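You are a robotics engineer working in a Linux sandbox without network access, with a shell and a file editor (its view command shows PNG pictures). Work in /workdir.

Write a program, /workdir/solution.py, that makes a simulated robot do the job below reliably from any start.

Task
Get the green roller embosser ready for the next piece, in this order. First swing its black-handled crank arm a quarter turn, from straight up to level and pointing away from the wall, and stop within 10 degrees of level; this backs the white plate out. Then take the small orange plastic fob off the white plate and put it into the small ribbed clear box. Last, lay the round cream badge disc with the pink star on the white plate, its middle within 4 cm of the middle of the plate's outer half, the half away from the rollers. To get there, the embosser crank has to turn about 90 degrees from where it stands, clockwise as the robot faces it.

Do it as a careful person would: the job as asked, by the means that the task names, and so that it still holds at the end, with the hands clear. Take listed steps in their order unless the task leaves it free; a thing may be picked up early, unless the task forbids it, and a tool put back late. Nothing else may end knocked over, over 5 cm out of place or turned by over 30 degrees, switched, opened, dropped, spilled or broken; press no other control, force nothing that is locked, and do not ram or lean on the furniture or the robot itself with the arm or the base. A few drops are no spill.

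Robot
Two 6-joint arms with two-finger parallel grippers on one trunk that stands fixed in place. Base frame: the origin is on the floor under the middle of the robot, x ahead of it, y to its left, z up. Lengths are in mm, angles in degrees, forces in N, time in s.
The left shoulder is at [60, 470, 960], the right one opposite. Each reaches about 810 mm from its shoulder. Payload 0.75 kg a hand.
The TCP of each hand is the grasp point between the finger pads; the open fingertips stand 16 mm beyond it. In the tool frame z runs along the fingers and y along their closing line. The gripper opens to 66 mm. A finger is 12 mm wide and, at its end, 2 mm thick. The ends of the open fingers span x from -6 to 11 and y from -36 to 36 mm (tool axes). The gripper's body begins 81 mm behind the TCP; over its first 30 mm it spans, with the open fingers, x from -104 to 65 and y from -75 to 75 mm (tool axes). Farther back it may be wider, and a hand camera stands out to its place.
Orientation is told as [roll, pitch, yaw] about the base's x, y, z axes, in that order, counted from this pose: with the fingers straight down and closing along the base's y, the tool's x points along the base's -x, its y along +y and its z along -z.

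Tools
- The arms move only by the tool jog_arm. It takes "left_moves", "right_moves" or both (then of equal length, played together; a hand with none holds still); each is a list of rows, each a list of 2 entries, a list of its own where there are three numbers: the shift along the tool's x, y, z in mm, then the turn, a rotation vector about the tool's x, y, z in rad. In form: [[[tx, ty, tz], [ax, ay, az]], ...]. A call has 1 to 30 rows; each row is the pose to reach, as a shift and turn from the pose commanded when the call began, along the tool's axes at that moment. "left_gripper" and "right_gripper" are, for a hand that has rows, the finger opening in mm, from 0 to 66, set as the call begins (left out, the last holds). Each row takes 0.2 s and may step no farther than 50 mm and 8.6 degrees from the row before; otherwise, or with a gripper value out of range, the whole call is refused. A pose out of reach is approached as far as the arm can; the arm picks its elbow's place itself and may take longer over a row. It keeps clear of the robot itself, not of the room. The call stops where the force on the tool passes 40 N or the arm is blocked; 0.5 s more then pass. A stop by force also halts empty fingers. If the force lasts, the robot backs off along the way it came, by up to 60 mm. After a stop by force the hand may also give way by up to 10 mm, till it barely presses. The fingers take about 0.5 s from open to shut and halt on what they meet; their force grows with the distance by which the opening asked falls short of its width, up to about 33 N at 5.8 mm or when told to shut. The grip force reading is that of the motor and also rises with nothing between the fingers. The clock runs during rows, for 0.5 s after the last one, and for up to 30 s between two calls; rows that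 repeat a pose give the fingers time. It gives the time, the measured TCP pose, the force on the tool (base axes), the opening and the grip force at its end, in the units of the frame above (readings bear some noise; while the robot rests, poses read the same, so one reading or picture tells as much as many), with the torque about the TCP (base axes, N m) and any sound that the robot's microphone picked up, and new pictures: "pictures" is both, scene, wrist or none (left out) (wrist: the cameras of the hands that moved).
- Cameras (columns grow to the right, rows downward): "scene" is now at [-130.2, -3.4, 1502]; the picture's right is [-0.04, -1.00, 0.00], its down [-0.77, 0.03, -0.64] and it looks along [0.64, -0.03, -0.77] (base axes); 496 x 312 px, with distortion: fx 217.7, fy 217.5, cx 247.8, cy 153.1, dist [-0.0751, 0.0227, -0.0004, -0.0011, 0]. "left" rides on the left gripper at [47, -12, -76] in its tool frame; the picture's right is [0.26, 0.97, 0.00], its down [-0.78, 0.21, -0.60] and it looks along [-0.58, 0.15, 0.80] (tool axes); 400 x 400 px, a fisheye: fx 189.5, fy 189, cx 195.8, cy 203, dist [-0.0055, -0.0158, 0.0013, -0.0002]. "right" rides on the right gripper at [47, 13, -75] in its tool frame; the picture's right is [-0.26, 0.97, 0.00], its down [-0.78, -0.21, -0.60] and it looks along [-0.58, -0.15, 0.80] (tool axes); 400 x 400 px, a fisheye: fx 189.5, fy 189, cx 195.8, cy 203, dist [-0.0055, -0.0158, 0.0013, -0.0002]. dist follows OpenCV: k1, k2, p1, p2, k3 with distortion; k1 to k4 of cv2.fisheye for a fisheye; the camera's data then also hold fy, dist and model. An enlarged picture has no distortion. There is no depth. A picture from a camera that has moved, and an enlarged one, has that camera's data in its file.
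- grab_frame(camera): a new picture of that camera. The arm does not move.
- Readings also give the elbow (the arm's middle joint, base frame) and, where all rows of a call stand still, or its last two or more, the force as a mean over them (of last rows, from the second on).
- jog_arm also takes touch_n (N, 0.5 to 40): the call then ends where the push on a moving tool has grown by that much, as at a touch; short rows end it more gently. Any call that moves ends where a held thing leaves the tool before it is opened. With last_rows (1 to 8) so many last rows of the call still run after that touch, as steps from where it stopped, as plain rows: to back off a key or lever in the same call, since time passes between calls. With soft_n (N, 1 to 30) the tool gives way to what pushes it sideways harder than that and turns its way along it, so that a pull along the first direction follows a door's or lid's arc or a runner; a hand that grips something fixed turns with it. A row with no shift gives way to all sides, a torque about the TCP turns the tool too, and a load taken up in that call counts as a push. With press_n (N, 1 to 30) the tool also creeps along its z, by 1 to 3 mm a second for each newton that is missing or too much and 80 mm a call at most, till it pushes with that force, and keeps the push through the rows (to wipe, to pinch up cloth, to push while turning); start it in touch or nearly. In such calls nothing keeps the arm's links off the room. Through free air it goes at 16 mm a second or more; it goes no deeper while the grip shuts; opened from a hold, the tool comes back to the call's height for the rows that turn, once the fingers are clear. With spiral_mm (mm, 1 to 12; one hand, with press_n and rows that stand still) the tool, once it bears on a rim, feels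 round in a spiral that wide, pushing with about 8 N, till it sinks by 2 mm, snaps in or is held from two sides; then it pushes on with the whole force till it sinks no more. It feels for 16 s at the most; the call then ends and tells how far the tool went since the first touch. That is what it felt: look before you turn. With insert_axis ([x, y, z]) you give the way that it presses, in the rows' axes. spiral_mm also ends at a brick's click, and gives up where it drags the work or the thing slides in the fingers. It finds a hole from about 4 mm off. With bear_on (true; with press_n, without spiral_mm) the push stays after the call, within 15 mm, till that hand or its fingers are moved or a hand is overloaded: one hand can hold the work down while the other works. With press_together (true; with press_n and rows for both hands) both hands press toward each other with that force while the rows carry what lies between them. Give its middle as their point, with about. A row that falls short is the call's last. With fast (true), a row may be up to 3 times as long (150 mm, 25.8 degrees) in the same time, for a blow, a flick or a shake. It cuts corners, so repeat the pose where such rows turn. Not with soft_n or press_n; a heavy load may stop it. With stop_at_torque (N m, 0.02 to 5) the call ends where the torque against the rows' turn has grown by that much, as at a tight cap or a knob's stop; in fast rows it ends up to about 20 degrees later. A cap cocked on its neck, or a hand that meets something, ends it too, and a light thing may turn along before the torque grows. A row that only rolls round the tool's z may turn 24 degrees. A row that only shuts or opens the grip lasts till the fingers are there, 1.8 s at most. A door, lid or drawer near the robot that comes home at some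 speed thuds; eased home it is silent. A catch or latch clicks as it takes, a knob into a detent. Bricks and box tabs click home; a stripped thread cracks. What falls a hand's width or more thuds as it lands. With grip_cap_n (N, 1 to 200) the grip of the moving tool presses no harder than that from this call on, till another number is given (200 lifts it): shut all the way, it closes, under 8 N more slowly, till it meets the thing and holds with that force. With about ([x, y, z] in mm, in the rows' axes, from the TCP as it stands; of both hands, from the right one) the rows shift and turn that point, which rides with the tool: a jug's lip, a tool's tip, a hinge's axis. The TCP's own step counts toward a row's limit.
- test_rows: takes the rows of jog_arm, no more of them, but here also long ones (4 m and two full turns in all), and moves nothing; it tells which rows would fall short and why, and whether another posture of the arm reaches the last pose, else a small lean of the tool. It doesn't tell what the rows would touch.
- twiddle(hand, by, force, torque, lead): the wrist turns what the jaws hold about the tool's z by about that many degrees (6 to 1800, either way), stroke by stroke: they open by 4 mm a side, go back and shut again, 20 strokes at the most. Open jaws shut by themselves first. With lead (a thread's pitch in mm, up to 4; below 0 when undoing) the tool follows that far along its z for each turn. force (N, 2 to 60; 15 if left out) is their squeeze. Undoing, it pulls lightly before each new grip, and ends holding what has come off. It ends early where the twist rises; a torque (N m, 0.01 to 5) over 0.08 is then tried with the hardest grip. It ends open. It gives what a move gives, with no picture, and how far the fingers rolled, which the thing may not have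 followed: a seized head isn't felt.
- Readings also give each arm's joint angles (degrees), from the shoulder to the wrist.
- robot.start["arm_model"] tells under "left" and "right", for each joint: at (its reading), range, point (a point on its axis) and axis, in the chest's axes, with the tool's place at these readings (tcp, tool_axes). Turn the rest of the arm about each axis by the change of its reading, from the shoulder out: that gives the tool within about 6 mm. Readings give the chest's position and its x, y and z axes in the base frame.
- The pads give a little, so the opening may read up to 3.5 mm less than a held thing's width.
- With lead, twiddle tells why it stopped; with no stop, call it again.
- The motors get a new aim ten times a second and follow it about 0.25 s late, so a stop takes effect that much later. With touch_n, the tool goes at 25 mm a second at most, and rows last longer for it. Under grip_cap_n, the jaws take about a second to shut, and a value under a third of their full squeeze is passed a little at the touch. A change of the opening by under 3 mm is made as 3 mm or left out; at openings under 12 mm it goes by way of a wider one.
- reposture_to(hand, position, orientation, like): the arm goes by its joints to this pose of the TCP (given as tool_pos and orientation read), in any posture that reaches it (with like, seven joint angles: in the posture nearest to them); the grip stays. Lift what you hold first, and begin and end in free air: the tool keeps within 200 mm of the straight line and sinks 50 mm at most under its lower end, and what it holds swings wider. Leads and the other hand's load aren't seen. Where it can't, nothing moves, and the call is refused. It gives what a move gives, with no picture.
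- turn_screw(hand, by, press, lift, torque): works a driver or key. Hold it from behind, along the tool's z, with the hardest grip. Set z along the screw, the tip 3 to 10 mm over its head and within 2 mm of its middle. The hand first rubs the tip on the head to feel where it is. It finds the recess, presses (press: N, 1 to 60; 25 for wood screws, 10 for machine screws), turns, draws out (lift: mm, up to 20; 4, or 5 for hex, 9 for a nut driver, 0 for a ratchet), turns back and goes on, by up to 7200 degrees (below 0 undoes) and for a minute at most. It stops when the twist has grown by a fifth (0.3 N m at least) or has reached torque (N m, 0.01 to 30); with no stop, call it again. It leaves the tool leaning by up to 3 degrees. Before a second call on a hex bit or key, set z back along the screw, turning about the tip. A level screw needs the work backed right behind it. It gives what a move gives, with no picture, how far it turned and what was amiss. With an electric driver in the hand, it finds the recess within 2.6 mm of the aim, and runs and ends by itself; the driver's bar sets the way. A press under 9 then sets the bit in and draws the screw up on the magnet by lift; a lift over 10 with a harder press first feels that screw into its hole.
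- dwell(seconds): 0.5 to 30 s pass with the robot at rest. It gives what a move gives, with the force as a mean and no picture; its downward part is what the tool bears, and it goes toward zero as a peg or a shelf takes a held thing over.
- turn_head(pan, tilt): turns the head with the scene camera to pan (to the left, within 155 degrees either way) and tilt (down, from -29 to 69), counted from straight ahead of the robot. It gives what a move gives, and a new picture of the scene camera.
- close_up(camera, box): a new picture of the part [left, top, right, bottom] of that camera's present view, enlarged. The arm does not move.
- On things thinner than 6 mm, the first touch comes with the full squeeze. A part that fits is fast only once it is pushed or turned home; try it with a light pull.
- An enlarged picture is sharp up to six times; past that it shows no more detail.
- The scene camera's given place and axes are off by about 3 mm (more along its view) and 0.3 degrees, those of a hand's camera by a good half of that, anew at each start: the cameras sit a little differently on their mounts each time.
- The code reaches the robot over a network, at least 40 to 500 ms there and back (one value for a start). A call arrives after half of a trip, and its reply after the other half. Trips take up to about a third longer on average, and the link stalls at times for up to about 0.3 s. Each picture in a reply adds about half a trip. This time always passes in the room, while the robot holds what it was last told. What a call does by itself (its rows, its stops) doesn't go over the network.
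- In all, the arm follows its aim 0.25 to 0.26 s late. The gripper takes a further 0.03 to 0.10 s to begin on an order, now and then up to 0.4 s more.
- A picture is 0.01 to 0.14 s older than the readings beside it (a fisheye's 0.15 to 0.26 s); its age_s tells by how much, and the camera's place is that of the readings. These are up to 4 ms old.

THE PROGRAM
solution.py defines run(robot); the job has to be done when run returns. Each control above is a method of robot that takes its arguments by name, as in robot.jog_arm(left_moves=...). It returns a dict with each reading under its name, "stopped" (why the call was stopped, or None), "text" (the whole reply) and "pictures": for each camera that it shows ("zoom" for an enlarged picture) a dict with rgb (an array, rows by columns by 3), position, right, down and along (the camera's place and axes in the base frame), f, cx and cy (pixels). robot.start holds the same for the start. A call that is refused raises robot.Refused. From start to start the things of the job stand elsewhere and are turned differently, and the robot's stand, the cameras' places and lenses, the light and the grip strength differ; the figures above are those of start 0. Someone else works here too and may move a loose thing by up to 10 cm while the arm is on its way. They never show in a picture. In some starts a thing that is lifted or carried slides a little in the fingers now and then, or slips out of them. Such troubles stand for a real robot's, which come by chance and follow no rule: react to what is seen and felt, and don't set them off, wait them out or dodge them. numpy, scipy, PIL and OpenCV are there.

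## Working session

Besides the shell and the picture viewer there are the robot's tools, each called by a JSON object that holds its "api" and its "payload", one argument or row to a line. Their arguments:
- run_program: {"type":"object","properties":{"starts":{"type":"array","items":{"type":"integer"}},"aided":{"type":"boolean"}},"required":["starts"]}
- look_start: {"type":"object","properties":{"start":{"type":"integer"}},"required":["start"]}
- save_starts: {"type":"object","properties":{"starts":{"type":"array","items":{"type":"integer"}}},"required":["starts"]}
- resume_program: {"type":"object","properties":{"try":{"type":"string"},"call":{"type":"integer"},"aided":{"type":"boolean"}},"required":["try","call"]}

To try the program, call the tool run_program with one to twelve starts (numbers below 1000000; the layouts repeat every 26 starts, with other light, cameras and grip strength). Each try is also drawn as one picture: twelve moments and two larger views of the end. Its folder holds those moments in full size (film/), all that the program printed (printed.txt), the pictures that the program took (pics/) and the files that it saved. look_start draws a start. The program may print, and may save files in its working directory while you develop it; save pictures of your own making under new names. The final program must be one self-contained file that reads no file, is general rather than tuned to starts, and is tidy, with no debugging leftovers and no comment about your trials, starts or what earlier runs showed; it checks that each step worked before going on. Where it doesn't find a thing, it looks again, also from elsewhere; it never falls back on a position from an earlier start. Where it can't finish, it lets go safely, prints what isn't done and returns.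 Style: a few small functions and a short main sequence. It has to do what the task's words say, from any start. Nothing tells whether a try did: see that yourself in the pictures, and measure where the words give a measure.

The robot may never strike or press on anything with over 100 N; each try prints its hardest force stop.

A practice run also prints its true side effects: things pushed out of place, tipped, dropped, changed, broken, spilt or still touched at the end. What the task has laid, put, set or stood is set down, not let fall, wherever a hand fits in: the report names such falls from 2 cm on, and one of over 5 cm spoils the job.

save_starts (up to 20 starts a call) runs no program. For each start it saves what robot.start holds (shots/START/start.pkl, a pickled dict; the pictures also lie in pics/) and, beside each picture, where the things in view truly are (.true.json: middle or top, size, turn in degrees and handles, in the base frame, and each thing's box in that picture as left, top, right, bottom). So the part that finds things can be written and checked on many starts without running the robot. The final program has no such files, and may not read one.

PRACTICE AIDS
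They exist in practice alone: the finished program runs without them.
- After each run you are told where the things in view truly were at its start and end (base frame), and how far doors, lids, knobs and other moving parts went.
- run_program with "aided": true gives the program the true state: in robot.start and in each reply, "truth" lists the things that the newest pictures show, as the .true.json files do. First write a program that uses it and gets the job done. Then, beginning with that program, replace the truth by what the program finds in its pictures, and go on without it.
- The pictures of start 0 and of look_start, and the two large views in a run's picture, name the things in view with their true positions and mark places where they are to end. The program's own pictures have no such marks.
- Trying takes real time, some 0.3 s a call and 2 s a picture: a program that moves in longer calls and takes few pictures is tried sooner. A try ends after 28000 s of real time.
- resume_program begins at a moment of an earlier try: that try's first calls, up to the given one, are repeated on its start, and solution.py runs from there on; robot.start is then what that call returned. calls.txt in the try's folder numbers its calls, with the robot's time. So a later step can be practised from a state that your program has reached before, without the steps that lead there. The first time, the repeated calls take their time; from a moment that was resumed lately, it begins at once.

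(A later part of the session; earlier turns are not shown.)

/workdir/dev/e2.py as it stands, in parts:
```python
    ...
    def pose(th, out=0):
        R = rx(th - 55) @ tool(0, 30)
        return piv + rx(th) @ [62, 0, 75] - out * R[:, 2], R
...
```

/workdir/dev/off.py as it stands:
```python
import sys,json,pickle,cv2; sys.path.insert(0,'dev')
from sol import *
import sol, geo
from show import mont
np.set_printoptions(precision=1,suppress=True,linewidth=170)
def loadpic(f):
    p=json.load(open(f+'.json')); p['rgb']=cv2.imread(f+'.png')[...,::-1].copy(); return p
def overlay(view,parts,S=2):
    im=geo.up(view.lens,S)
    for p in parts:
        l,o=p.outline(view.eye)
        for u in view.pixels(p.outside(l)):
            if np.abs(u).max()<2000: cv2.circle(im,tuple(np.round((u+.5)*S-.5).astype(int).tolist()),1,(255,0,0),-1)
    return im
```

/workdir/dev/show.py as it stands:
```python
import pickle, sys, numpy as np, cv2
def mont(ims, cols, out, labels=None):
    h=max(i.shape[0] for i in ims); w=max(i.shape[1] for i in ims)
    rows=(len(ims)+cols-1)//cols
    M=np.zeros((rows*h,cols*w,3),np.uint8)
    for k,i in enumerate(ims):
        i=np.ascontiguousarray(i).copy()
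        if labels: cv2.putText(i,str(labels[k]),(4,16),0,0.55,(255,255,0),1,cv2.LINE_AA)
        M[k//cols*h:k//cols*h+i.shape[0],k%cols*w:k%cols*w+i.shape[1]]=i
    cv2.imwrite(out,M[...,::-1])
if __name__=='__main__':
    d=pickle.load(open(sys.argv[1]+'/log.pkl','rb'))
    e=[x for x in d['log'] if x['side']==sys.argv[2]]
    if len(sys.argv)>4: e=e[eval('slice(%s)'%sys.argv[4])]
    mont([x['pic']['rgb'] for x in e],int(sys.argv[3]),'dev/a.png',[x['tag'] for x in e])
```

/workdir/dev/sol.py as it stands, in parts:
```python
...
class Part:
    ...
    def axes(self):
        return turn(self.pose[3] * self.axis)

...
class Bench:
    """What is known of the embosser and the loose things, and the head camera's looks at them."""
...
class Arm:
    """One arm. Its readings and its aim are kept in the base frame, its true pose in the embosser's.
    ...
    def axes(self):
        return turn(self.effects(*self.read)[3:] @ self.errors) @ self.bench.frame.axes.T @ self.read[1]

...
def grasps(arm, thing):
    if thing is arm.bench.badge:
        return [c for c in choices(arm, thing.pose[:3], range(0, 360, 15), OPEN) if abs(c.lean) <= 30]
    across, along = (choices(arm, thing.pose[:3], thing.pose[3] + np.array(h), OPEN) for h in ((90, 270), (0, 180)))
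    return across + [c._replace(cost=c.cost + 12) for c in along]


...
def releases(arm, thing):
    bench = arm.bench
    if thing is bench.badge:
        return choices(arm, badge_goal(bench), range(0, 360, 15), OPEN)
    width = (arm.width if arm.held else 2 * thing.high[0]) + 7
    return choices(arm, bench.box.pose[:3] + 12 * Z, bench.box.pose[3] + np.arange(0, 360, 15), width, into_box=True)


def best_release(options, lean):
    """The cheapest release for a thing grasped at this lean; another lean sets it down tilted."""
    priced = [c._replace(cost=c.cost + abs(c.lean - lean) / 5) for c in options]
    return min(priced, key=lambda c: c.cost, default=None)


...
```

```bash
cd /workdir; cat dev/dbg.py; cat dev/build.sh; cat dev/tplan.py; cat dev/vv.py
```

```text
# ======== debug tail
import pickle as _pk, time as _tm
np.set_printoptions(precision=1, suppress=True, linewidth=200)
TRUTH = True
_F = open("log.txt", "w"); _P = []; _S = {}
def _log(*a): print(*a, file=_F, flush=True)
class _Rob:
    def __init__(s, r): s.r = r; s.start = r.start; s.Refused = r.Refused; s.n = 0
    def __getattr__(s, k):
        def f(**kw):
            if k == 'jog_arm' and 'truth' in s.start and TRUTH: kw['pictures'] = 'scene'
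            rep = getattr(s.r, k)(**kw); s.n += 1; _S["rep"] = rep
            if "t" in rep: _S["t"] = rep["t"]
            for sd in ("left", "right"):
                if sd + "_joint angles" in rep: _S[sd + "q"] = rep[sd + "_joint angles"]
            if rep.get("truth"): _S["truth"] = rep["truth"]
            if rep.get("stopped") or "out of reach" in rep["text"]: _log("   TEXT", rep["text"][:500].replace("\n", " | "))
            return rep
        return f
def _tr():
    if "truth" not in _S: return ""
    o = _S.setdefault("o", np.array(next((t for t in _S["truth"] if t["name"] == "embosser crank"), {"pivot": [0, 0, 0]})["pivot"]) - [90, 0, 125])
    out = []
    for t in _S["truth"]:
        if t["name"][:3] in ("pre", "rib", "pri"): out.append(f"{t['name'][:3]}{np.array(t['centre']) - o}y{t['yaw']:.0f}t{t['tilt']}")
        if t["name"] == "embosser crank": out.append(f"crank {180 - t['now']:.1f}")
    new = [x for x in out if x not in _S.get("old", [])]; _S["old"] = out
    return " TRUE " + " ".join(new) if new else ""
def _wrap(owner, name, after=None, before=None):
    old = owner[name] if isinstance(owner, dict) else getattr(owner, name)
    def new(*a, **k):
        if before: before(*a, **k)
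        try: r = old(*a, **k)
        except Trouble as e:
            _log("!!", name, e); raise
        if after: after(r, *a, **k)
        return r
    if isinstance(owner, dict): owner[name] = new
    else: setattr(owner, name, new)
def _sent(r, arm, aims, *a, **k):
    rep = _S["rep"]
    _log(f"  #{arm.robot.n} t{_S['t']:.0f} {arm.side[0]} tip{arm.tip} lag{arm.read[0] - arm.aim[0]} w{arm.width} f{np.array(rep[arm.side + '_ft_force'])} s{np.linalg.norm(arm.stretch(*arm.read)):.0f}" + (_tr() if TRUTH else ""))
def _e(arm): return arm.effects(*arm.read) @ arm.errors
def _pre(arm):
    _S['e0'] = _e(arm)
    b = arm.bench
    _S["pre"] = dict(side=arm.side, read=arm.read, errors=arm.errors, cov=arm.covariance, sighted=arm.sighted, width=arm.width, held=arm.held and arm.held.thing.name, mount=list(arm.mount_errors), frame=b.frame.pose.copy(), q=_S.get(arm.side + "q"),
                     poses={k: getattr(b, k).pose.copy() for k in ("plate", "handle", "fob", "box", "badge")})
def _viewed(v, arm):
    _S["view"] = v; _S["arm"] = arm; _keep(f"{arm.robot.n} view", v, arm.bench)
def _keep(tag, v, b):
    _P.append(dict(tag=tag, pic=v.lens, eye=v.eye, axes=v.axes, poses={k: getattr(b, k).pose.copy() for k in ("plate", "handle", "fob", "box", "badge")}, truth=_S.get("truth"), pre=None if "survey" in tag else _S.get("pre"), post=None if "survey" in tag else (_e(_S["arm"])[:3], turn(_e(_S["arm"])[3:]))))
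def _looked(r, arm, t):
    _P.pop(); _keep(f"{arm.robot.n} {t.name}", _S["view"], arm.bench)
    if t.name == "box": _keep(f"{arm.robot.n} survey", _S["zoom"], arm.bench)
    _log(f"  #{arm.robot.n} LOOK {t.name}{t.pose} sc{_S['zoom' if t.name == 'box' else 'view'].shows(t)[0]:.2f} tip{arm.tip} e{_e(arm)} d{_e(arm) - _S['e0']}" + _tr())
def _closed(r, b): _S["zoom"] = r[0]
def _surveyed(r, b):
    _keep(f"{b.robot.n} survey", _S["zoom"], b)
    _log(f"#{b.robot.n} SURVEY frame{b.frame.pose} crank {b.handle.pose[3]:.1f} plate {b.plate.pose[1]:.1f}", *[f"{t.name}{t.pose}{_S['zoom'].shows(t)[0]:.2f}" if t.seen else t.name + " unseen" for t in (b.fob, b.box, b.badge)], _tr())
def _homed(c, arm, t, *a): _log(f"  HOMED {t.name} cost {c.cost:.1f} lean {c.lean} heading {np.degrees(np.arctan2(-c.axes[0, 1] * 1, c.axes[1, 1])):.0f} tip{c.tip}")
_wrap(Arm, "send", _sent); _wrap(Arm, "view", _viewed, _pre); _wrap(Arm, "look", _looked); _wrap(Bench, "close_up", _closed); _wrap(Bench, "survey", _surveyed)
_wrap(globals(), "home_in", _homed)
for _n in ("take_handle", "swing_handle", "put_back", "pick", "land", "overview", "lower_into_box"):
    _wrap(globals(), _n, before=lambda *a, _n=_n, **k: _log(_n.upper()))
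for _n in ("glide", "release"):
    _wrap(Arm, _n, before=lambda *a, _n=_n, **k: _log(_n.upper()))
_run = run
def run(robot):
    try: _run(_Rob(robot))
    finally:
        _pk.dump(_P, open("views.pkl", "wb")); _log("END", _S.get("t"), "cpu", _tm.process_time())
#!/bin/sh
cd /workdir; if [ "$1" = clean ]; then cp dev/sol.py solution.py; else cat dev/sol.py dev/dbg.py > solution.py; fi
import sys,time; sys.path.insert(0,'dev')
from sol import *
np.set_printoptions(precision=1,suppress=True,linewidth=170)
class R: start={f'{s}_{k}':v for s in('left','right') for k,v in(('tool_pos',[300,0,1200]),('orientation',[0,0,0]),('width',66))}
def hd(c): return f"cost {c.cost:4.1f} lean {c.lean:2d} head {np.degrees(np.arctan2(-c.axes[0,1],c.axes[1,1])):4.0f} z {c.tip[2]:4.1f}" if c else 'none'
for piv in ((460,200),(460,250),(460,300),(460,350),(510,250),(510,300),(510,350)):
    b=Bench(R); b.frame.pose=np.array([piv[0]-90,piv[1],800,0.]); b.plate.pose[1]=-82.5; b.handle.pose[3]=90
    b.fob.pose=np.array([0,-132.5,31,0.]); b.box.pose=np.array([70,-275,0,0.]); b.badge.pose=np.array([-90,-270,0,0.]); b.box.seen=True
    arms=[Arm(R,s,b) for s in('left','right')]; print(piv)
    for th in (b.fob,b.badge):
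        for a in arms:
            t=time.time(); b.box.pose[0]=70; g=best_grasp(a,th)
            if not g: continue
            r=best_release(releases(a,th),g.lean); dt=time.time()-t; b.box.pose[0]=165
            print('  ',th.name,a.side[0],hd(g),'|',hd(r),'|',hd(best_release(releases(a,th),g.lean)) if th is b.fob else '',round(dt,1))
"""python3 dev/vv.py RUN cols call...  -> overlay of logged fitted views"""
import sys,pickle,numpy as np,cv2
from off import *
import sol
from show import mont
P=pickle.load(open(sys.argv[1]+'/views.pkl','rb')); ims=[];lab=[]
for p in P:
    if p['tag'].split()[0] in sys.argv[3:]:
        v=sol.View(p["pic"]); v.eye,v.axes=p['eye'],p['axes']; b=sol.Bench(None)
        for k,q in p['poses'].items(): getattr(b,k).pose=q
        ims.append(overlay(v,[sol.BASE,sol.HOUSING,b.plate,b.handle,b.fob,b.box,b.badge])); lab.append(p['tag'])
mont(ims,int(sys.argv[2]),'dev/a.png',lab)
```

```bash
cd /workdir; sed -i "s/('width',66))}/('width',66),('ft_force',[0,0,0]))}/" dev/tplan.py; python3 dev/tplan.py
```

```text
(460, 200)
   fob l cost 21.0 lean  5 head  -90 z 31.5 | cost 19.5 lean 30 head  -45 z 26.6 | cost 30.4 lean 45 head  -45 z 41.7 2.0
   fob r cost  9.0 lean 20 head   90 z 32.9 | cost  4.1 lean  0 head   45 z 12.0 | cost  7.6 lean 20 head   45 z 19.0 2.0
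   badge l cost  3.7 lean  5 head  -75 z  0.5 | cost  1.4 lean  0 head  -75 z 31.0 |  1.1
   badge r cost  7.3 lean 20 head   60 z  1.9 | cost  3.9 lean 20 head   75 z 32.9 |  1.0
(460, 250)
   fob l cost 12.8 lean  5 head  -90 z 31.5 | cost 11.2 lean 15 head  -45 z 13.9 | cost 23.4 lean 35 head  -45 z 33.4 2.1
   fob r cost 14.8 lean 35 head   90 z 34.2 | cost  7.9 lean 15 head   45 z 13.9 | cost 13.4 lean 30 head   45 z 26.6 1.8
   badge l cost  0.5 lean  0 head  -60 z  0.0 | cost  0.4 lean  0 head  -75 z 31.0 |  0.6
   badge r cost 10.8 lean 30 head   60 z  2.7 | cost  5.6 lean 30 head   60 z 33.8 |  0.9
(460, 300)
   fob l cost  6.0 lean  5 head  -90 z 31.5 | cost  4.4 lean 10 head  -45 z 14.4 | cost 16.6 lean 25 head  -45 z 26.3 2.1
   fob r cost 23.5 lean 45 head   90 z 34.9 | cost 12.8 lean 25 head   90 z 21.6 | cost 18.6 lean 40 head   45 z 34.2 2.2
   badge l cost  0.6 lean  0 head  -60 z  0.0 | cost  0.5 lean  0 head  -75 z 31.0 |  1.0
   badge r cost 16.0 lean 30 head   60 z  2.7 | cost 10.8 lean 45 head   60 z 34.9 |  0.7
(460, 350)
   fob l cost  0.9 lean  0 head  -90 z 31.0 | cost  0.1 lean  0 head  -45 z 12.0 | cost 10.4 lean 15 head  -45 z 13.9 1.3
   badge l cost  0.6 lean  0 head  -60 z  0.0 | cost  0.6 lean  0 head  -75 z 31.0 |  0.7
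(510, 250)
   fob l cost 19.2 lean  5 head  -90 z 31.5 | cost 17.6 lean 25 head  -45 z 26.3 | cost 30.1 lean 45 head  -45 z 41.7 1.3
   fob r cost 21.5 lean 45 head   90 z 34.9 | cost 12.6 lean 20 head   45 z 19.0 | cost 18.9 lean 40 head   45 z 34.2 1.3
   badge l cost  1.2 lean  0 head  -60 z  0.0 | cost  0.5 lean  0 head  -75 z 31.0 |  1.0
   badge r cost 13.5 lean 30 head   60 z  2.7 | cost  8.3 lean 35 head   60 z 34.2 |  1.0
(510, 300)
   fob l cost 11.3 lean  5 head  -90 z 31.5 | cost  9.6 lean 15 head  -45 z 13.9 | cost 24.0 lean 35 head  -45 z 33.4 1.9
   badge l cost  0.6 lean  0 head  -60 z  0.0 | cost  0.6 lean  0 head  -75 z 31.0 |  0.7
   badge r cost 19.3 lean 30 head   60 z  2.7 | cost 14.1 lean 45 head   60 z 34.9 |  0.7
(510, 350)
   fob l cost  6.1 lean  5 head  -90 z 31.5 | cost  4.3 lean 10 head  -45 z 14.4 | cost 18.1 lean 25 head  -45 z 26.3 1.3
   badge l cost  0.7 lean  0 head  -60 z  0.0 | cost  0.7 lean  0 head  -75 z 31.0 |  1.0
```

View /workdir/start0/pics/000_scene.png

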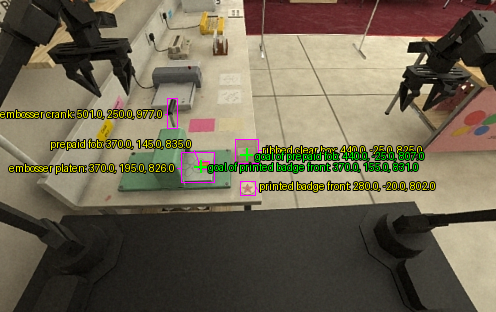

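```bash
cd /workdir; sh dev/build.sh; cat > dev/tmap.py <<'E'
import sys,time; sys.path.insert(0,'dev')
from sol import *
class R: start={f'{s}_{k}':v for s in('left','right') for k,v in(('tool_pos',[300,0,1200]),('orientation',[0,0,0]),('width',66),('ft_force',[0,0,0]))}
for piv in ((460,200),(510,250),(510,350)):
    b=Bench(R); b.frame.pose=np.array([piv[0]-90,piv[1],800,0.]); b.plate.pose[1]=-82.5; b.handle.pose[3]=90
    b.box.pose=np.array([70,-275,0,0.]); b.box.seen=True
    arms=[Arm(R,s,b) for s in('left','right')]; print(piv)
    ends={a:releases(a,b.fob) for a in arms}
    for y in (-65,-80,-95,-110,-130,-150):
        row=[]
        for x in (-50,-25,0,25,50):
            b.fob.pose=np.array([x,y,31,0.]); o=[]
            for a in arms:
                pr=[c._replace(cost=c.cost+best_release(ends[a],c.lean).cost) for c in grasps(a,b.fob) if ends[a]]
                if pr: c=min(pr,key=lambda c:c.cost); o.append((c.cost,a.side[0],c.lean,np.degrees(np.arctan2(-c.axes[0,1],c.axes[1,1]))))
            row.append("%4.0f%s l%3d h%4.0f"%min(o) if o else "      none      ")
        print(y,' | '.join(row))
E
python3 dev/tmap.py
```

```text
(460, 200)
-65   13r l 35 h  90 |   14r l 35 h  90 |   16r l 40 h  90 |   18r l 45 h  90 |       none      
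-80   11r l 25 h  90 |   12r l 30 h  90 |   14r l 35 h  90 |   16r l 40 h  90 |       none      
-95   10r l 25 h  90 |   11r l 25 h  90 |   13r l 30 h  90 |   14r l 35 h  90 |   17r l 40 h  90
-110    8r l 20 h  90 |   10r l 20 h  90 |   11r l 25 h  90 |   13r l 30 h  90 |   15r l 35 h  90
-130    6r l 15 h  90 |    8r l 15 h  90 |    9r l 20 h  90 |   11r l 25 h  90 |   13r l 30 h  90
-150    4r l 10 h  90 |    6r l 10 h  90 |    7r l 15 h  90 |    9r l 20 h  90 |   11r l 25 h  90
(510, 250)
-65   30l l-30 h -90 |   31l l-30 h -90 |   31l l-30 h -90 |   33l l-35 h -90 |       none      
-80   24r l 45 h  90 |   27l l-20 h -90 |   27l l-20 h -90 |   32l l-30 h -90 |       none      
-95   21r l 45 h  90 |   24r l 45 h  90 |   25l l-15 h -90 |   27l l-20 h -90 |   29l l-20 h -90
-110   20r l 40 h  90 |   21l l -5 h -90 |   21l l -5 h -90 |   26l l-15 h -90 |   28l l-15 h -90
-130   18r l 35 h  90 |   19l l  5 h -90 |   19l l  5 h -90 |   24l l-10 h -90 |   27l l-10 h -90
-150   16r l 30 h  90 |   17r l 35 h  90 |   19l l 15 h -90 |   21l l -5 h -90 |   24l l -5 h -90
(510, 350)
-65   17l l-30 h -90 |   17l l-30 h -90 |   17l l-30 h -90 |   19l l-35 h -90 |       none      
-80   14l l-20 h -90 |   14l l-20 h -90 |   14l l-20 h -90 |   17l l-30 h -90 |       none      
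-95   12l l-15 h -90 |   12l l-15 h -90 |   12l l-15 h -90 |   14l l-20 h -90 |   14l l-20 h -90
-110    8l l -5 h -90 |    8l l -5 h -90 |    8l l -5 h -90 |   13l l-15 h -90 |   13l l-15 h -90
-130    6l l  5 h -90 |    6l l  5 h -90 |    6l l  5 h -90 |   11l l-10 h -90 |   11l l-10 h -90
-150    6l l 10 h -90 |    6l l 10 h -90 |    6l l 10 h -90 |    8l l -5 h -90 |    8l l -5 h -90
```

{"api": "run_program", "payload": {
  "starts": [0,8],
  "aided": true
}}

```text
start 0: the program ran to its end; ended at 184 s after 118 calls; force stops 0; side effects: none; picture: runs/014_start0/film.png
truly, at the start (base frame, mm): embosser crank middle [501.0, 250.0, 977.0], turned to 180.0 degrees (shut 0.0, open 720.0); prepaid fob middle [370.0, 145.0, 835.0], turned -90.0 degrees; ribbed clear box middle [440.0, -25.0, 825.0], turned -90.0 degrees; printed badge front middle [280.0, -20.0, 802.0], turned -90.0 degrees; embosser platen top top [370.0, 195.0, 831.0], turned 0.0 degrees; embosser roller middle [370.0, 250.0, 853.0], turned to 143.2 degrees (shut 0.0, open 360.0); embosser platen middle [370.0, 195.0, 826.0], slid to 55.0 (shut 0.0, open 220.0)
truly, at the end (base frame, mm): embosser crank middle [501.0, 198.0, 927.0], turned to 91.9 degrees (shut 0.0, open 720.0); prepaid fob middle [450.0, -30.0, 808.0], turned -45.0 degrees; ribbed clear box middle [440.0, -22.0, 825.0], turned -90.0 degrees; printed badge front middle [371.0, 118.0, 833.0], turned -105.0 degrees; embosser platen top top [370.0, 168.0, 831.0], turned 0.0 degrees; embosser roller middle [370.0, 250.0, 853.0], turned to 73.1 degrees (shut 0.0, open 360.0); glitter shaker middle [553.0, 584.0, 1278.0], turned 0.0 degrees; glitter shaker middle [598.0, 584.0, 1278.0],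 turned 3.0 degrees; embosser platen middle [370.0, 168.0, 826.0], slid to 28.1 (shut 0.0, open 220.0); taped case of key rings middle [570.0, 655.0, 1310.0], turned 0.0 degrees; glitter shaker middle [641.0, 584.0, 1278.0], turned 13.0 degrees
truly, parts that move: embosser crank turns from 0 (shut) to 720 (open) degrees: 180 at the start, 91.9 to 180 on the way, 91.9 at the end; embosser roller turns from 0 (shut) to 360 (open) degrees: 143.2 at the start, 73.1 to 143.2 on the way, 73.1 at the end; embosser platen slides from 0 (shut) to 220 (open) mm: 55 at the start, 28.1 to 55 on the way, 28.1 at the end
All done.

start 8: the program ran to its end; ended at 182 s after 117 calls; force stops 0; side effects: none; picture: runs/014_start8/film.png
truly, at the start (base frame, mm): embosser crank middle [551.0, 250.0, 977.0], turned to 180.0 degrees (shut 0.0, open 720.0); prepaid fob middle [420.0, 145.0, 835.0], turned -90.0 degrees; ribbed clear box middle [490.0, -25.0, 825.0], turned -90.0 degrees; printed badge front middle [330.0, -20.0, 802.0], turned -90.0 degrees; embosser platen top top [420.0, 195.0, 831.0], turned 0.0 degrees; glitter shaker middle [560.0, 584.0, 1278.0], turned 8.0 degrees; glitter shaker middle [603.0, 584.0, 1278.0], turned 0.0 degrees; glitter shaker middle [648.0, 584.0, 1278.0], turned 3.0 degrees; taped case of key rings middle [620.0, 655.0, 1310.0], turned 0.0 degrees; embosser roller middle [420.0, 250.0, 853.0], turned to 143.2 degrees (shut 0.0, open 360.0); glitter shaker middle [691.0, 584.0, 1278.0], turned 13.0 degrees; embosser platen middle [420.0, 195.0, 826.0], slid to 55.0 (shut 0.0, open 220.0)
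truly, at the end (base frame, mm): embosser crank middle [551.0, 198.0, 925.0], turned to 89.8 degrees (shut 0.0, open 720.0); prepaid fob middle [504.0, -33.0, 808.0], turned -37.0 degrees; ribbed clear box middle [491.0, -23.0, 825.0], turned -89.0 degrees; printed badge front middle [419.0, 118.0, 833.0], turned -30.0 degrees; embosser platen top top [420.0, 167.0, 831.0], turned 0.0 degrees; embosser roller middle [420.0, 250.0, 853.0], turned to 71.5 degrees (shut 0.0, open 360.0); embosser roller bearings middle [420.0, 250.0, 853.0], slid to -0.0 (shut 0.0, open 3.0); embosser platen middle [420.0, 167.0, 826.0], slid to 27.4 (shut 0.0, open 220.0)
truly, parts that move: embosser crank turns from 0 (shut) to 720 (open) degrees: 180 at the start, 89.8 to 180.1 on the way, 89.8 at the end; embosser roller turns from 0 (shut) to 360 (open) degrees: 143.2 at the start, 71.5 to 143.3 on the way, 71.5 at the end; embosser platen slides from 0 (shut) to 220 (open) mm: 55 at the start, 27.4 to 55 on the way, 27.4 at the end; embosser roller bearings slides from 0 (shut) to 3 (open) mm: -0 at the start, -0 to -0 on the way, -0 at the end
All done.
```

```bash
cd /workdir; cat runs/014_start8/log.txt | cut -c1-220
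```

```text
  #1 t2 l tip[ 276.6  379.7 1144.8] lag[-3.4 -0.3 -0.2] w66.0 f[ -7.4   4.4 -11.8] s464 TRUE crank 0.0 pre[   0. -105.   35.]y-90t0 rib[  70. -275.   25.]y-90t0 pri[ -90. -270.    2.]y-90t0
  #2 t3 r tip[ 278.3 -378.7 1142.8] lag[-1.7  1.3 -2.2] w66.0 f[-3.7 -1.9 -5.7] s464
#6 SURVEY frame[424.2 244.6 799.9   0.3] crank -1.2 plate -54.7 fob[  -0.2 -104.4   31.    -0.1]0.99 box[  71.7 -274.1    0.     1.3]0.86 badge[ -89.5 -269.7    0.    -0.7]0.94 
OVERVIEW
  #7 t14 l tip[ -42.5 -117.2  247.5] lag[-2.5  2.8 -2.5] w66.0 f[-12.1  13.9  -7.7] s529
TAKE_HANDLE
  #9 t17 l tip[123.2  36.3 244.2] lag[ 1.4 -2.2 -8.5] w66.0 f[ 8.  -2.6  0.9] s468
  #10 LOOK crank handle[ 90.    0.  125.   -0.4] sc0.91 tip[123.6  31.  243. ] e[  3.1 -11.7 -13.1   7.2  -1.1  -4.2] d[ 0.5 -5.3 -1.3  0.3  0.7 -0.4]
  #11 t19 l tip[135.7  23.  236.4] lag[-0.1  1.3  1.2] w66.0 f[-3.7  2.   3.7] s467
  #12 LOOK crank handle[ 90.   0. 125.   0.] sc0.90 tip[135.5  23.1 236.4] e[  2.4 -13.1 -12.9   7.3  -1.2  -4.4] d[-0.2  0.1  0.   0.1  0.  -0. ]
  #13 t21 l tip[145.3   6.1 208.4] lag[-1.2  0.7 -0.1] w66.0 f[-9.7  2.8  1.5] s467
  #14 LOOK crank handle[ 90.    0.  125.    0.1] sc0.90 tip[145.2   6.5 208.6] e[  1.1 -14.1 -12.4   7.2  -1.4  -4.7] d[-0.1  0.3  0.1  0.1 -0.   0. ]
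  #15 t23 l tip[155.6  -5.1 191.2] lag[-1.4  0.5 -2.3] w66.0 f[-15.8   4.3  -0.9] s472
  #16 t24 l tip[156.2  -5.3 192. ] lag[-0.9  0.2 -3.6] w66.0 f[-11.9   3.   -2.9] s472
  #17 t26 l tip[155.9  -5.5 192.5] lag[-0.4 -0.3 -1.5] w21.6 f[-11.2   1.8  -0.3] s473 TRUE crank -0.1
SWING_HANDLE
  #18 t29 l tip[155.2 -54.3 168. ] lag[-0.7 -1.2  0.9] w21.6 f[-19.2  13.5  -0.5] s558 TRUE crank 46.8 pre[   0. -119.   35.]y-90t0
  #20 t31 l tip[154.7 -51.5 164.8] lag[-0.4  0.6 -3.1] w66.0 f[-16.7  12.5  -3.9] s559
  #21 t33 l tip[144.5 -55.8 249.1] lag[-0.1  0.8 -1.1] w66.0 f[-24.4  19.2 -13.7] s590
  #22 LOOK crank handle[ 90.    0.  125.   45.6] sc0.90 tip[143.7 -55.6 248.9] e[ 7.8 -5.6  3.   6.3 -1.5 -1.6] d[-0.8  0.3 -0.1 -0.3  0.2  0.2]
TAKE_HANDLE
  #23 t36 l tip[124.7 -19.3 215.7] lag[  3.   -2.3 -14.8] w66.0 f[18.6 -5.5  2.8] s467
  #24 LOOK crank handle[ 90.    0.  125.   47.8] sc0.91 tip[124.6 -19.6 217.2] e[  1.5 -12.4  -9.7   7.4  -1.8  -4.6] d[-0.1 -0.3  1.5  0.4 -0.1 -0. ]
  #25 t38 l tip[134.7 -33.4 215.8] lag[ 0.5  1.4 -1.4] w66.0 f[-9.3  3.1  0.9] s467
  #26 LOOK crank handle[ 90.    0.  125.   47.9] sc0.90 tip[134.9 -33.1 215.5] e[  1.2 -13.9  -9.8   7.5  -2.   -4.6] d[ 0.2  0.3 -0.3  0.1 -0.   0. ]
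  #27 t40 l tip[145.8 -48.7 183.8] lag[-0.2  1.7 -2.7] w66.0 f[-14.7   5.   -1.2] s473
  #28 LOOK crank handle[ 90.    0.  125.   47.6] sc0.90 tip[146.1 -48.3 183.4] e[  0.6 -14.3 -10.1   7.3  -2.   -4.9] d[ 0.3  0.4 -0.4  0.   0.   0. ]
  #29 t42 l tip[154.5 -58.9 167.7] lag[-1.4  2.8 -3.8] w66.0 f[-14.5   6.5  -0.7] s478
  #30 t43 l tip[156.2 -60.9 170.1] lag[-1.   2.  -2.5] w66.0 f[-16.7   5.9  -2.6] s480
  #31 t45 l tip[155.8 -60.9 169.4] lag[-0.5 -0.2 -2.8] w21.6 f[-14.4   4.7  -1.2] s481 TRUE crank 47.2
SWING_HANDLE
  #32 t48 l tip[156.  -73.6 116. ] lag[ 0.1  1.4 -0.8] w21.6 f[-19.3  15.2   0.5] s545 TRUE crank 90.0 pre[   0. -132.   35.]y-90t0
  #34 t50 l tip[155.1 -72.6 114.9] lag[-0.4  0.5 -1.4] w65.5 f[-5.8  2.3  2.6] s545 TRUE pre[   0. -133.   35.]y-90t0
  #35 t52 l tip[146.3 -74.4 177.7] lag[  1.6   1.8 -22.8] w65.5 f[-5.7  5.2 -8.2] s569
  #36 LOOK crank handle[ 90.    0.  125.   88.2] sc0.85 tip[146.3 -75.4 178.1] e[ 8.9 -7.   3.7  6.9 -2.  -3. ] d[ 0.  -1.   0.3 -0.1 -0.  -0.2]
  #37 t57 l tip[-140.9  135.1  343. ] lag[ 2.5 -0.9 -2.2] w65.5 f[ 4.8 -3.   3.8] s456
  #38 t58 l tip[-133.   138.5  348.5] lag[-1.   0.6 -0.1] w65.5 f[ -8.8   5.4 -11.7] s465
#39 SURVEY frame[424.2 244.6 799.9   0.3] crank 89.7 plate -82.3 fob[  -0.2 -131.7   31.    -0. ]0.99 box[  71.8 -273.9    0.     1.3]0.86 badge[ -89.5 -269.7    0.    -0.8]0.94 
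PICK
  #40 t68 l tip[  -1.7 -127.    99.4] lag[-1.6  4.7 -2.3] w65.5 f[-13.2  12.2   0.8] s504
  #41 LOOK fob[   0.1 -132.5   31.    -0.4] sc0.99 tip[  -0.2 -125.7   98.9] e[ 9.6 -3.2 -4.6  5.1 -3.2 -5.2] d[ 1.5  1.3 -0.5 -0.5 -0.3  0.1]
  #42 t70 l tip[   3.7 -135.4   70.4] lag[2.  1.8 1.6] w65.5 f[ 2.  -1.2  6.2] s502
  #43 LOOK fob[  -0.2 -132.7   31.     0.1] sc0.94 tip[   3.8 -135.3   70.6] e[ 8.8 -3.6 -4.6  5.  -3.3 -5.6] d[ 0.1  0.1  0.2  0.1 -0.1  0. ]
  #44 t72 l tip[  -0.1 -134.5   47.5] lag[ 2.1 -0.1  1.8] w65.5 f[-0.5  0.9  5.5] s496
  #45 LOOK fob[  -0.2 -132.6   31.     0.1] sc0.87 tip[  -0.4 -134.5   47. ] e[ 7.9 -3.6 -5.2  5.  -3.2 -5.9] d[-0.2  0.  -0.5  0.1 -0.   0. ]
  #46 t74 l tip[  -1.6 -132.7   44.5] lag[ 0.7 -0.2 -1.2] w65.5 f[ 1.4 -2.4  4.2] s495
  #47 LOOK fob[  -0.1 -132.5   31.    -0.1] sc0.85 tip[  -1.8 -133.    44.4] e[ 7.8 -3.8 -5.3  4.9 -3.1 -6. ] d[-0.2 -0.3 -0.1 -0.   0.  -0. ]
  HOMED fob cost 17.7 lean 5 heading -90 tip[  -0.1 -132.5   31.5]
LAND
  #48 t76 l tip[   1.2 -131.8   40.5] lag[1.9 0.5 2.3] w65.5 f[ 3.5 -3.   6.4] s494
  #49 t77 l tip[   1.1 -131.5   37.1] lag[3.1 1.5 2.4] w65.5 f[ 3.3 -2.1  5.5] s493
  #50 t78 l tip[   0.9 -131.9   35.7] lag[4.2 2.  3.1] w65.5 f[ 2.8 -1.7  6.3] s493
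  #51 t80 l tip[  -0.6 -133.    33.2] lag[3.8 1.5 2.3] w65.5 f[ 3.4 -1.9  6.5] s492
  #52 LOOK fob[  -0.5 -132.9   31.     0.4] sc0.83 tip[  -0.5 -132.8   32.7] e[ 7.5 -3.9 -5.8  5.  -3.2 -6.1] d[ 0.1  0.2 -0.5  0.1 -0.1 -0. ]
  #53 t82 l tip[  -0.6 -130.4   32.6] lag[-0.3  2.3 -2.3] w29.4 f[-6.4  4.7  2. ] s492 TRUE crank 90.1 pre[   0. -133.   36.]y-90t0
GLIDE
  #54 t85 l tip[  -2.2 -127.7   44.8] lag[ -1.7   4.8 -22.7] w29.1 f[-2.   1.1 -9.2] s499 TRUE crank 90.2 pre[  -2. -130.   48.]y-90t2
  #55 t87 l tip[  -1.  -128.7   64.7] lag[ -2.1   6.4 -23.2] w29.1 f[ 0.   0.9 -9.4] s505 TRUE pre[  -1. -131.   67.]y-90t2
  #56 t88 l tip[  14.1 -155.5   78.3] lag[  0.9   3.3 -10.1] w29.1 f[ 3.  -1.7  1.6] s511 TRUE pre[  14. -158.   81.]y-84t4
  #57 t90 l tip[  22.2 -172.8   71.7] lag[ 0.4  4.2 -3.7] w29.1 f[-14.   13.9   0.6] s520 TRUE pre[  23. -175.   75.]y-77t6
  #58 t91 l tip[  32.2 -196.4   64.9] lag[-1.5  3.3 -3.9] w29.1 f[-15.2  14.7   0.2] s530 TRUE pre[  33. -198.   68.]y-70t9
  #59 t92 l tip[  45.  -215.9   67. ] lag[-2.3  4.7 -2.2] w29.1 f[-15.8  14.9   0. ] s540 TRUE pre[  46. -217.   70.]y-64t12
  #60 t94 l tip[  58.6 -239.8   62.5] lag[-0.9  3.7 -4.8] w29.1 f[-17.   16.9   0.6] s555 TRUE pre[  60. -240.   65.]y-57t15
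  #61 t95 l tip[  69.7 -261.2   64.8] lag[ 0.   3.1 -5.1] w29.1 f[-19.4  20.4  -1.8] s567 TRUE pre[  71. -262.   67.]y-50t18
  #62 t97 l tip[  82.5 -283.7   65.3] lag[ 2.1  1.6 -5. ] w29.1 f[ 8.5 -7.3  4.5] s581 TRUE pre[  84. -284.   68.]y-43t21
  #64 LOOK box[  72.5 -274.7    0.     1.1] sc0.53 tip[  82.5 -283.7   65.3] e[ 5.5 -7.7 -6.1  5.9 -4.7 -4. ] d[ 0.   0.1 -0.  -0.   0.  -0. ] TRUE pre[  84. -284.   67.]y-43t21
  #65 t99 l tip[  80.9 -283.5   43.6] lag[ 1.7  1.1 -0.4] w29.1 f[ 0.7 -1.   4.6] s577 TRUE pre[  83. -283.   46.]y-43t21
  #67 LOOK box[  72.3 -275.9    0.    -2. ] sc0.41 tip[  81.  -283.3   43.7] e[ 5.  -7.8 -6.   5.8 -4.6 -4.3] d[ 0.1  0.2  0.1 -0.   0.  -0. ]
  HOMED box cost 16.9 lean 25 heading -44 tip[  81.  -284.2   24. ]
LOWER_INTO_BOX
  #68 t102 l tip[  81.3 -284.    26.8] lag[ 2.1  1.2 -0.5] w29.1 f[ 3.6 -4.5  5.4] s576 TRUE pre[  83. -284.   29.]y-43t20
  #69 t104 l tip[  81.6 -284.3   25. ] lag[ 2.7  1.  -0.3] w29.1 f[ 4.1 -3.5  5.3] s576 TRUE pre[  83. -284.   27.]y-43t21
  #70 t105 l tip[  80.8 -283.6   22.5] lag[ 2.5  1.6 -1.8] w29.1 f[ 5.4 -5.8  4.9] s575 TRUE pre[  83. -284.   24.]y-43t20
RELEASE
  #71 t107 l tip[  81.5 -281.6   19.7] lag[ 0.5  1.9 -5. ] w36.1 f[-19.6  22.7   1.3] s576 TRUE pre[  84. -284.    8.]y-38t0 rib[  71. -274.   25.]y-90t0
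  #72 t108 l tip[  81.1 -280.2   17.8] lag[-0.6  1.3 -4.1] w32.0 f[-21.6  22.3   0.4] s577 TRUE pre[  84. -283.    8.]y-37t0 rib[  71. -273.   25.]y-89t0
  #73 t110 l tip[  80.3 -274.7   65.8] lag[ -0.7   5.2 -25.2] w32.2 f[-8.7  9.4 -6.6] s588
  #74 t116 l tip[-140.1  134.7  338.5] lag[ 3.4 -1.3 -6.7] w32.2 f[ 1.5 -2.1 -9.6] s456
  #75 t118 l tip[-131.6  139.1  346.7] lag[-1.  -0.5 -0.7] w66.0 f[ -8.6   5.2 -12. ] s465
#76 SURVEY frame[424.2 244.6 799.9   0.3] crank 90.7 plate -82.4 fob[  88.8 -284.3    0.    51.5]0.93 box[  72.3 -272.2    0.     1.7]0.85 badge[ -89.5 -269.7    0.    -0.3]0.94 
PICK
  #77 t130 l tip[ -86.  -266.8   66.1] lag[ 3.4  2.9 -4.2] w66.0 f[-13.9  24.1  -2.6] s568
  #78 LOOK badge[ -92.3 -269.7    0.    -2.1] sc0.94 tip[ -87.3 -267.9   64.5] e[ 9.6 -5.4 -6.7  4.  -4.6 -4.6] d[-1.3 -1.1 -1.6 -0.2  0.  -0.1]
  #79 t132 l tip[ -92.2 -272.    38. ] lag[ 3.5  0.7 -1.2] w66.0 f[ 4.  -4.2  5.2] s561 TRUE pri[ -29. -279.    2.]y-90t0
  #80 LOOK badge[ -32.1 -279.4    0.    -1.9] sc0.60 tip[ -93.2 -270.8   38.3] e[ 8.1 -4.2 -6.6  3.5 -5.  -5.2] d[-1.   1.1  0.4 -0.4 -0.4 -0.2]
  #81 t135 l tip[ -33.4 -276.4   67.5] lag[-1.5  2.8 -3.7] w66.0 f[-15.1  21.8  -1.2] s572
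  #82 LOOK badge[ -30.2 -278.5    0.    -1.5] sc0.94 tip[ -31.7 -276.8   67. ] e[ 8.6 -5.1 -7.7  4.2 -5.4 -4.7] d[ 1.6 -0.4 -0.5  0.1 -0.3 -0.1]
  #83 t137 l tip[ -28.1 -280.4   39.4] lag[ 0.7  1.  -0.2] w66.0 f[ 3.3 -5.8  5.7] s565
  #84 LOOK badge[ -31.  -278.     0.    -0.1] sc0.94 tip[ -28.3 -279.8   39.4] e[ 7.2 -4.7 -8.1  4.1 -5.4 -5.3] d[-0.2  0.6 -0.  -0.1 -0.1 -0.1]
  #85 t139 l tip[ -31.7 -277.4   15.9] lag[ 0.   1.7 -1.2] w66.0 f[ 3.9 -5.   5.5] s561
  #86 LOOK badge[ -31.7 -277.8    0.     0.1] sc0.94 tip[ -31.7 -277.2   16. ] e[ 6.8 -4.5 -8.1  4.  -5.5 -5.6] d[ 0.   0.1  0.1 -0.  -0.2 -0. ]
  HOMED badge cost 4.8 lean 10 heading -60 tip[ -31.7 -277.8    1. ]
LAND
  #87 t141 l tip[ -31.4 -278.     3.1] lag[ 0.3  1.4 -0.5] w66.0 f[-0.5  0.1  5.7] s561
  #88 t142 l tip[ -31.2 -278.2    1.3] lag[ 0.9  0.9 -0.3] w66.0 f[ 0.4 -0.9  7.6] s561
  #89 t143 l tip[ -30.8 -278.5    1.1] lag[1.7 0.3 1.3] w65.8 f[  7.8 -11.   10.5] s561
  #90 LOOK badge[ -31.9 -277.5    0.     0.6] sc0.87 tip[ -31.  -278.2    1.1] e[ 6.3 -4.3 -8.   3.9 -5.6 -5.7] d[-0.2  0.3  0.  -0.1 -0.1  0.1]
  #91 t145 l tip[ -29.1 -276.9    1. ] lag[ 1.9  1.3 -2.2] w56.7 f[-4.2  6.7  3.7] s560 TRUE pri[ -27. -277.    2.]y-90t0
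GLIDE
  #92 t148 l tip[ -30.1 -271.6   20.7] lag[  0.8   6.3 -21.9] w56.7 f[-6.4  9.9 -6.1] s567 TRUE pri[ -28. -273.   21.]y-90t2
  #93 t149 l tip[ -28.9 -279.5   48.2] lag[  1.    3.8 -13.9] w56.7 f[ 5.9 -6.3  1.3] s575 TRUE pri[ -27. -281.   49.]y-90t1
  #94 t150 l tip[ -29.2 -258.4   28. ] lag[ -2.7   4.  -26. ] w56.7 f[ 17.8 -24.4  -2.9] s554 TRUE pri[ -27. -259.   29.]y-83t1
  #95 t152 l tip[ -20.9 -242.    41.1] lag[ -1.9   3.  -25.3] w56.7 f[ 18.2 -21.9  -2.2] s541 TRUE pri[ -20. -243.   42.]y-75t1
  #96 t153 l tip[ -17.2 -222.4   42.8] lag[ -1.    3.4 -22.7] w56.7 f[ 13.6 -15.9  -4. ] s530 TRUE pri[ -16. -224.   44.]y-67t1
  #97 t155 l tip[ -13.9 -204.8   41.2] lag[ -0.4   3.4 -21.8] w56.7 f[ 10.8 -14.5  -4.2] s520 TRUE pri[ -13. -206.   42.]y-60t1
  #98 t156 l tip[ -11.3 -186.    39.8] lag[ -0.8   4.2 -22.2] w56.7 f[ 15.2 -18.6  -2.7] s510 TRUE pri[ -11. -187.   41.]y-53t1
  #99 t157 l tip[  -6.3 -171.7   42.4] lag[  0.1   1.3 -20.2] w56.7 f[ 13.5 -15.8  -5.2] s503 TRUE pri[  -6. -173.   43.]y-45t1
  #100 t159 l tip[  -4.6 -149.6   40. ] lag[ -1.    2.4 -20.4] w56.7 f[ 11.9 -12.4  -4.4] s493 TRUE pri[  -5. -151.   41.]y-38t1
  #101 t160 l tip[  -1.1 -133.7   40.7] lag[ -2.1   1.6 -20. ] w56.7 f[ 14.6 -15.4  -3.4] s485 TRUE pri[  -1. -135.   42.]y-30t1
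  #102 LOOK plate[  0.  -82.4   0.    0. ] sc0.25 tip[  -0.6 -134.8   41.1] e[ 9.7 -6.3 -3.2  4.8 -3.7 -6.1] d[ 0.5 -1.1  0.3  0.3  0.7  0.4]
  #103 t162 l tip[   0.1 -132.5   41. ] lag[ -2.    1.4 -20. ] w56.7 f[ 14.  -14.8  -3.9] s483 TRUE pri[  -1. -133.   42.]y-30t1
  #104 LOOK plate[  0.  -82.3   0.    0. ] sc0.24 tip[   0.3 -132.6   41. ] e[ 9.9 -6.3 -3.2  4.9 -3.5 -6. ] d[ 0.2 -0.1  0.   0.1  0.2  0.1]
  HOMED plate cost 2.5 lean 10 heading -0 tip[   0.  -132.3   32. ]
LAND
  #105 t163 l tip[   1.6 -131.7   40.1] lag[ -0.4   1.9 -17.8] w56.7 f[ 13.2 -14.7  -2.3] s482 TRUE pri[   1. -132.   41.]y-30t1
  #106 t164 l tip[   0.3 -130.4   37.6] lag[ -0.    3.7 -18.2] w56.7 f[ 13.6 -14.2  -2.9] s480 TRUE pri[  -1. -131.   38.]y-30t1
  #107 t165 l tip[   0.2 -130.9   37.7] lag[  0.1   5.1 -16.1] w56.7 f[ 9.2 -9.2 -2.7] s480
  #108 t166 l tip[  -0.5 -133.6   38. ] lag[ -0.4   3.9 -13.8] w56.7 f[ 6.4 -6.2 -1.2] s480 TRUE pri[  -1. -133.   39.]y-30t1
  #109 t168 l tip[  -0.3 -134.1   38.1] lag[ -0.7   2.1 -11.7] w56.7 f[ 7.4 -7.7 -0.2] s480 TRUE pri[  -1. -134.   39.]y-30t1
  #110 t169 l tip[  -0.1 -132.5   36.1] lag[ -0.8   1.9 -11.6] w56.7 f[ 10.2 -11.7  -1. ] s479 TRUE pri[  -1. -133.   37.]y-30t1
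  #111 t170 l tip[  -0.2 -132.3   36. ] lag[ -1.1   1.9 -10.5] w56.7 f[ 10.7 -10.9  -0.4] s478 TRUE pri[  -1. -132.   37.]y-30t1
  #112 t171 l tip[  -0.2 -132.2   35.5] lag[ -1.3   2.  -10. ] w56.7 f[ 10.2 -10.7  -0.2] s478 TRUE pri[  -1. -132.   36.]y-30t1
RELEASE
  #113 t173 l tip[  -0.6 -130.5   34.9] lag[-0.5  1.6 -2.6] w66.0 f[-4.8  5.   0.8] s478 TRUE pri[  -1. -132.   33.]y-30t0
  #114 t175 l tip[  -1.8 -126.2   87.4] lag[ -1.3   4.1 -20.7] w66.0 f[-0.2 -0.2 -9.5] s497
  #115 t180 l tip[-139.9  134.5  339.6] lag[ 3.6 -1.4 -5.7] w66.0 f[ 1.1 -1.8 -7.9] s458
  #116 t181 l tip[-131.6  139.8  348. ] lag[-0.7  1.1  1.5] w66.0 f[ -9.5   4.7 -10.7] s467
#117 SURVEY frame[424.2 244.6 799.9   0.3] crank 90.8 plate -82.3 fob[  88.5 -284.3    0.    51.5]0.93 box[  72.  -272.     0.     1.5]0.85 badge[  -0.2 -131.2   31.     2. ]0.96 
END 181.4 cpu 34.661969279
```

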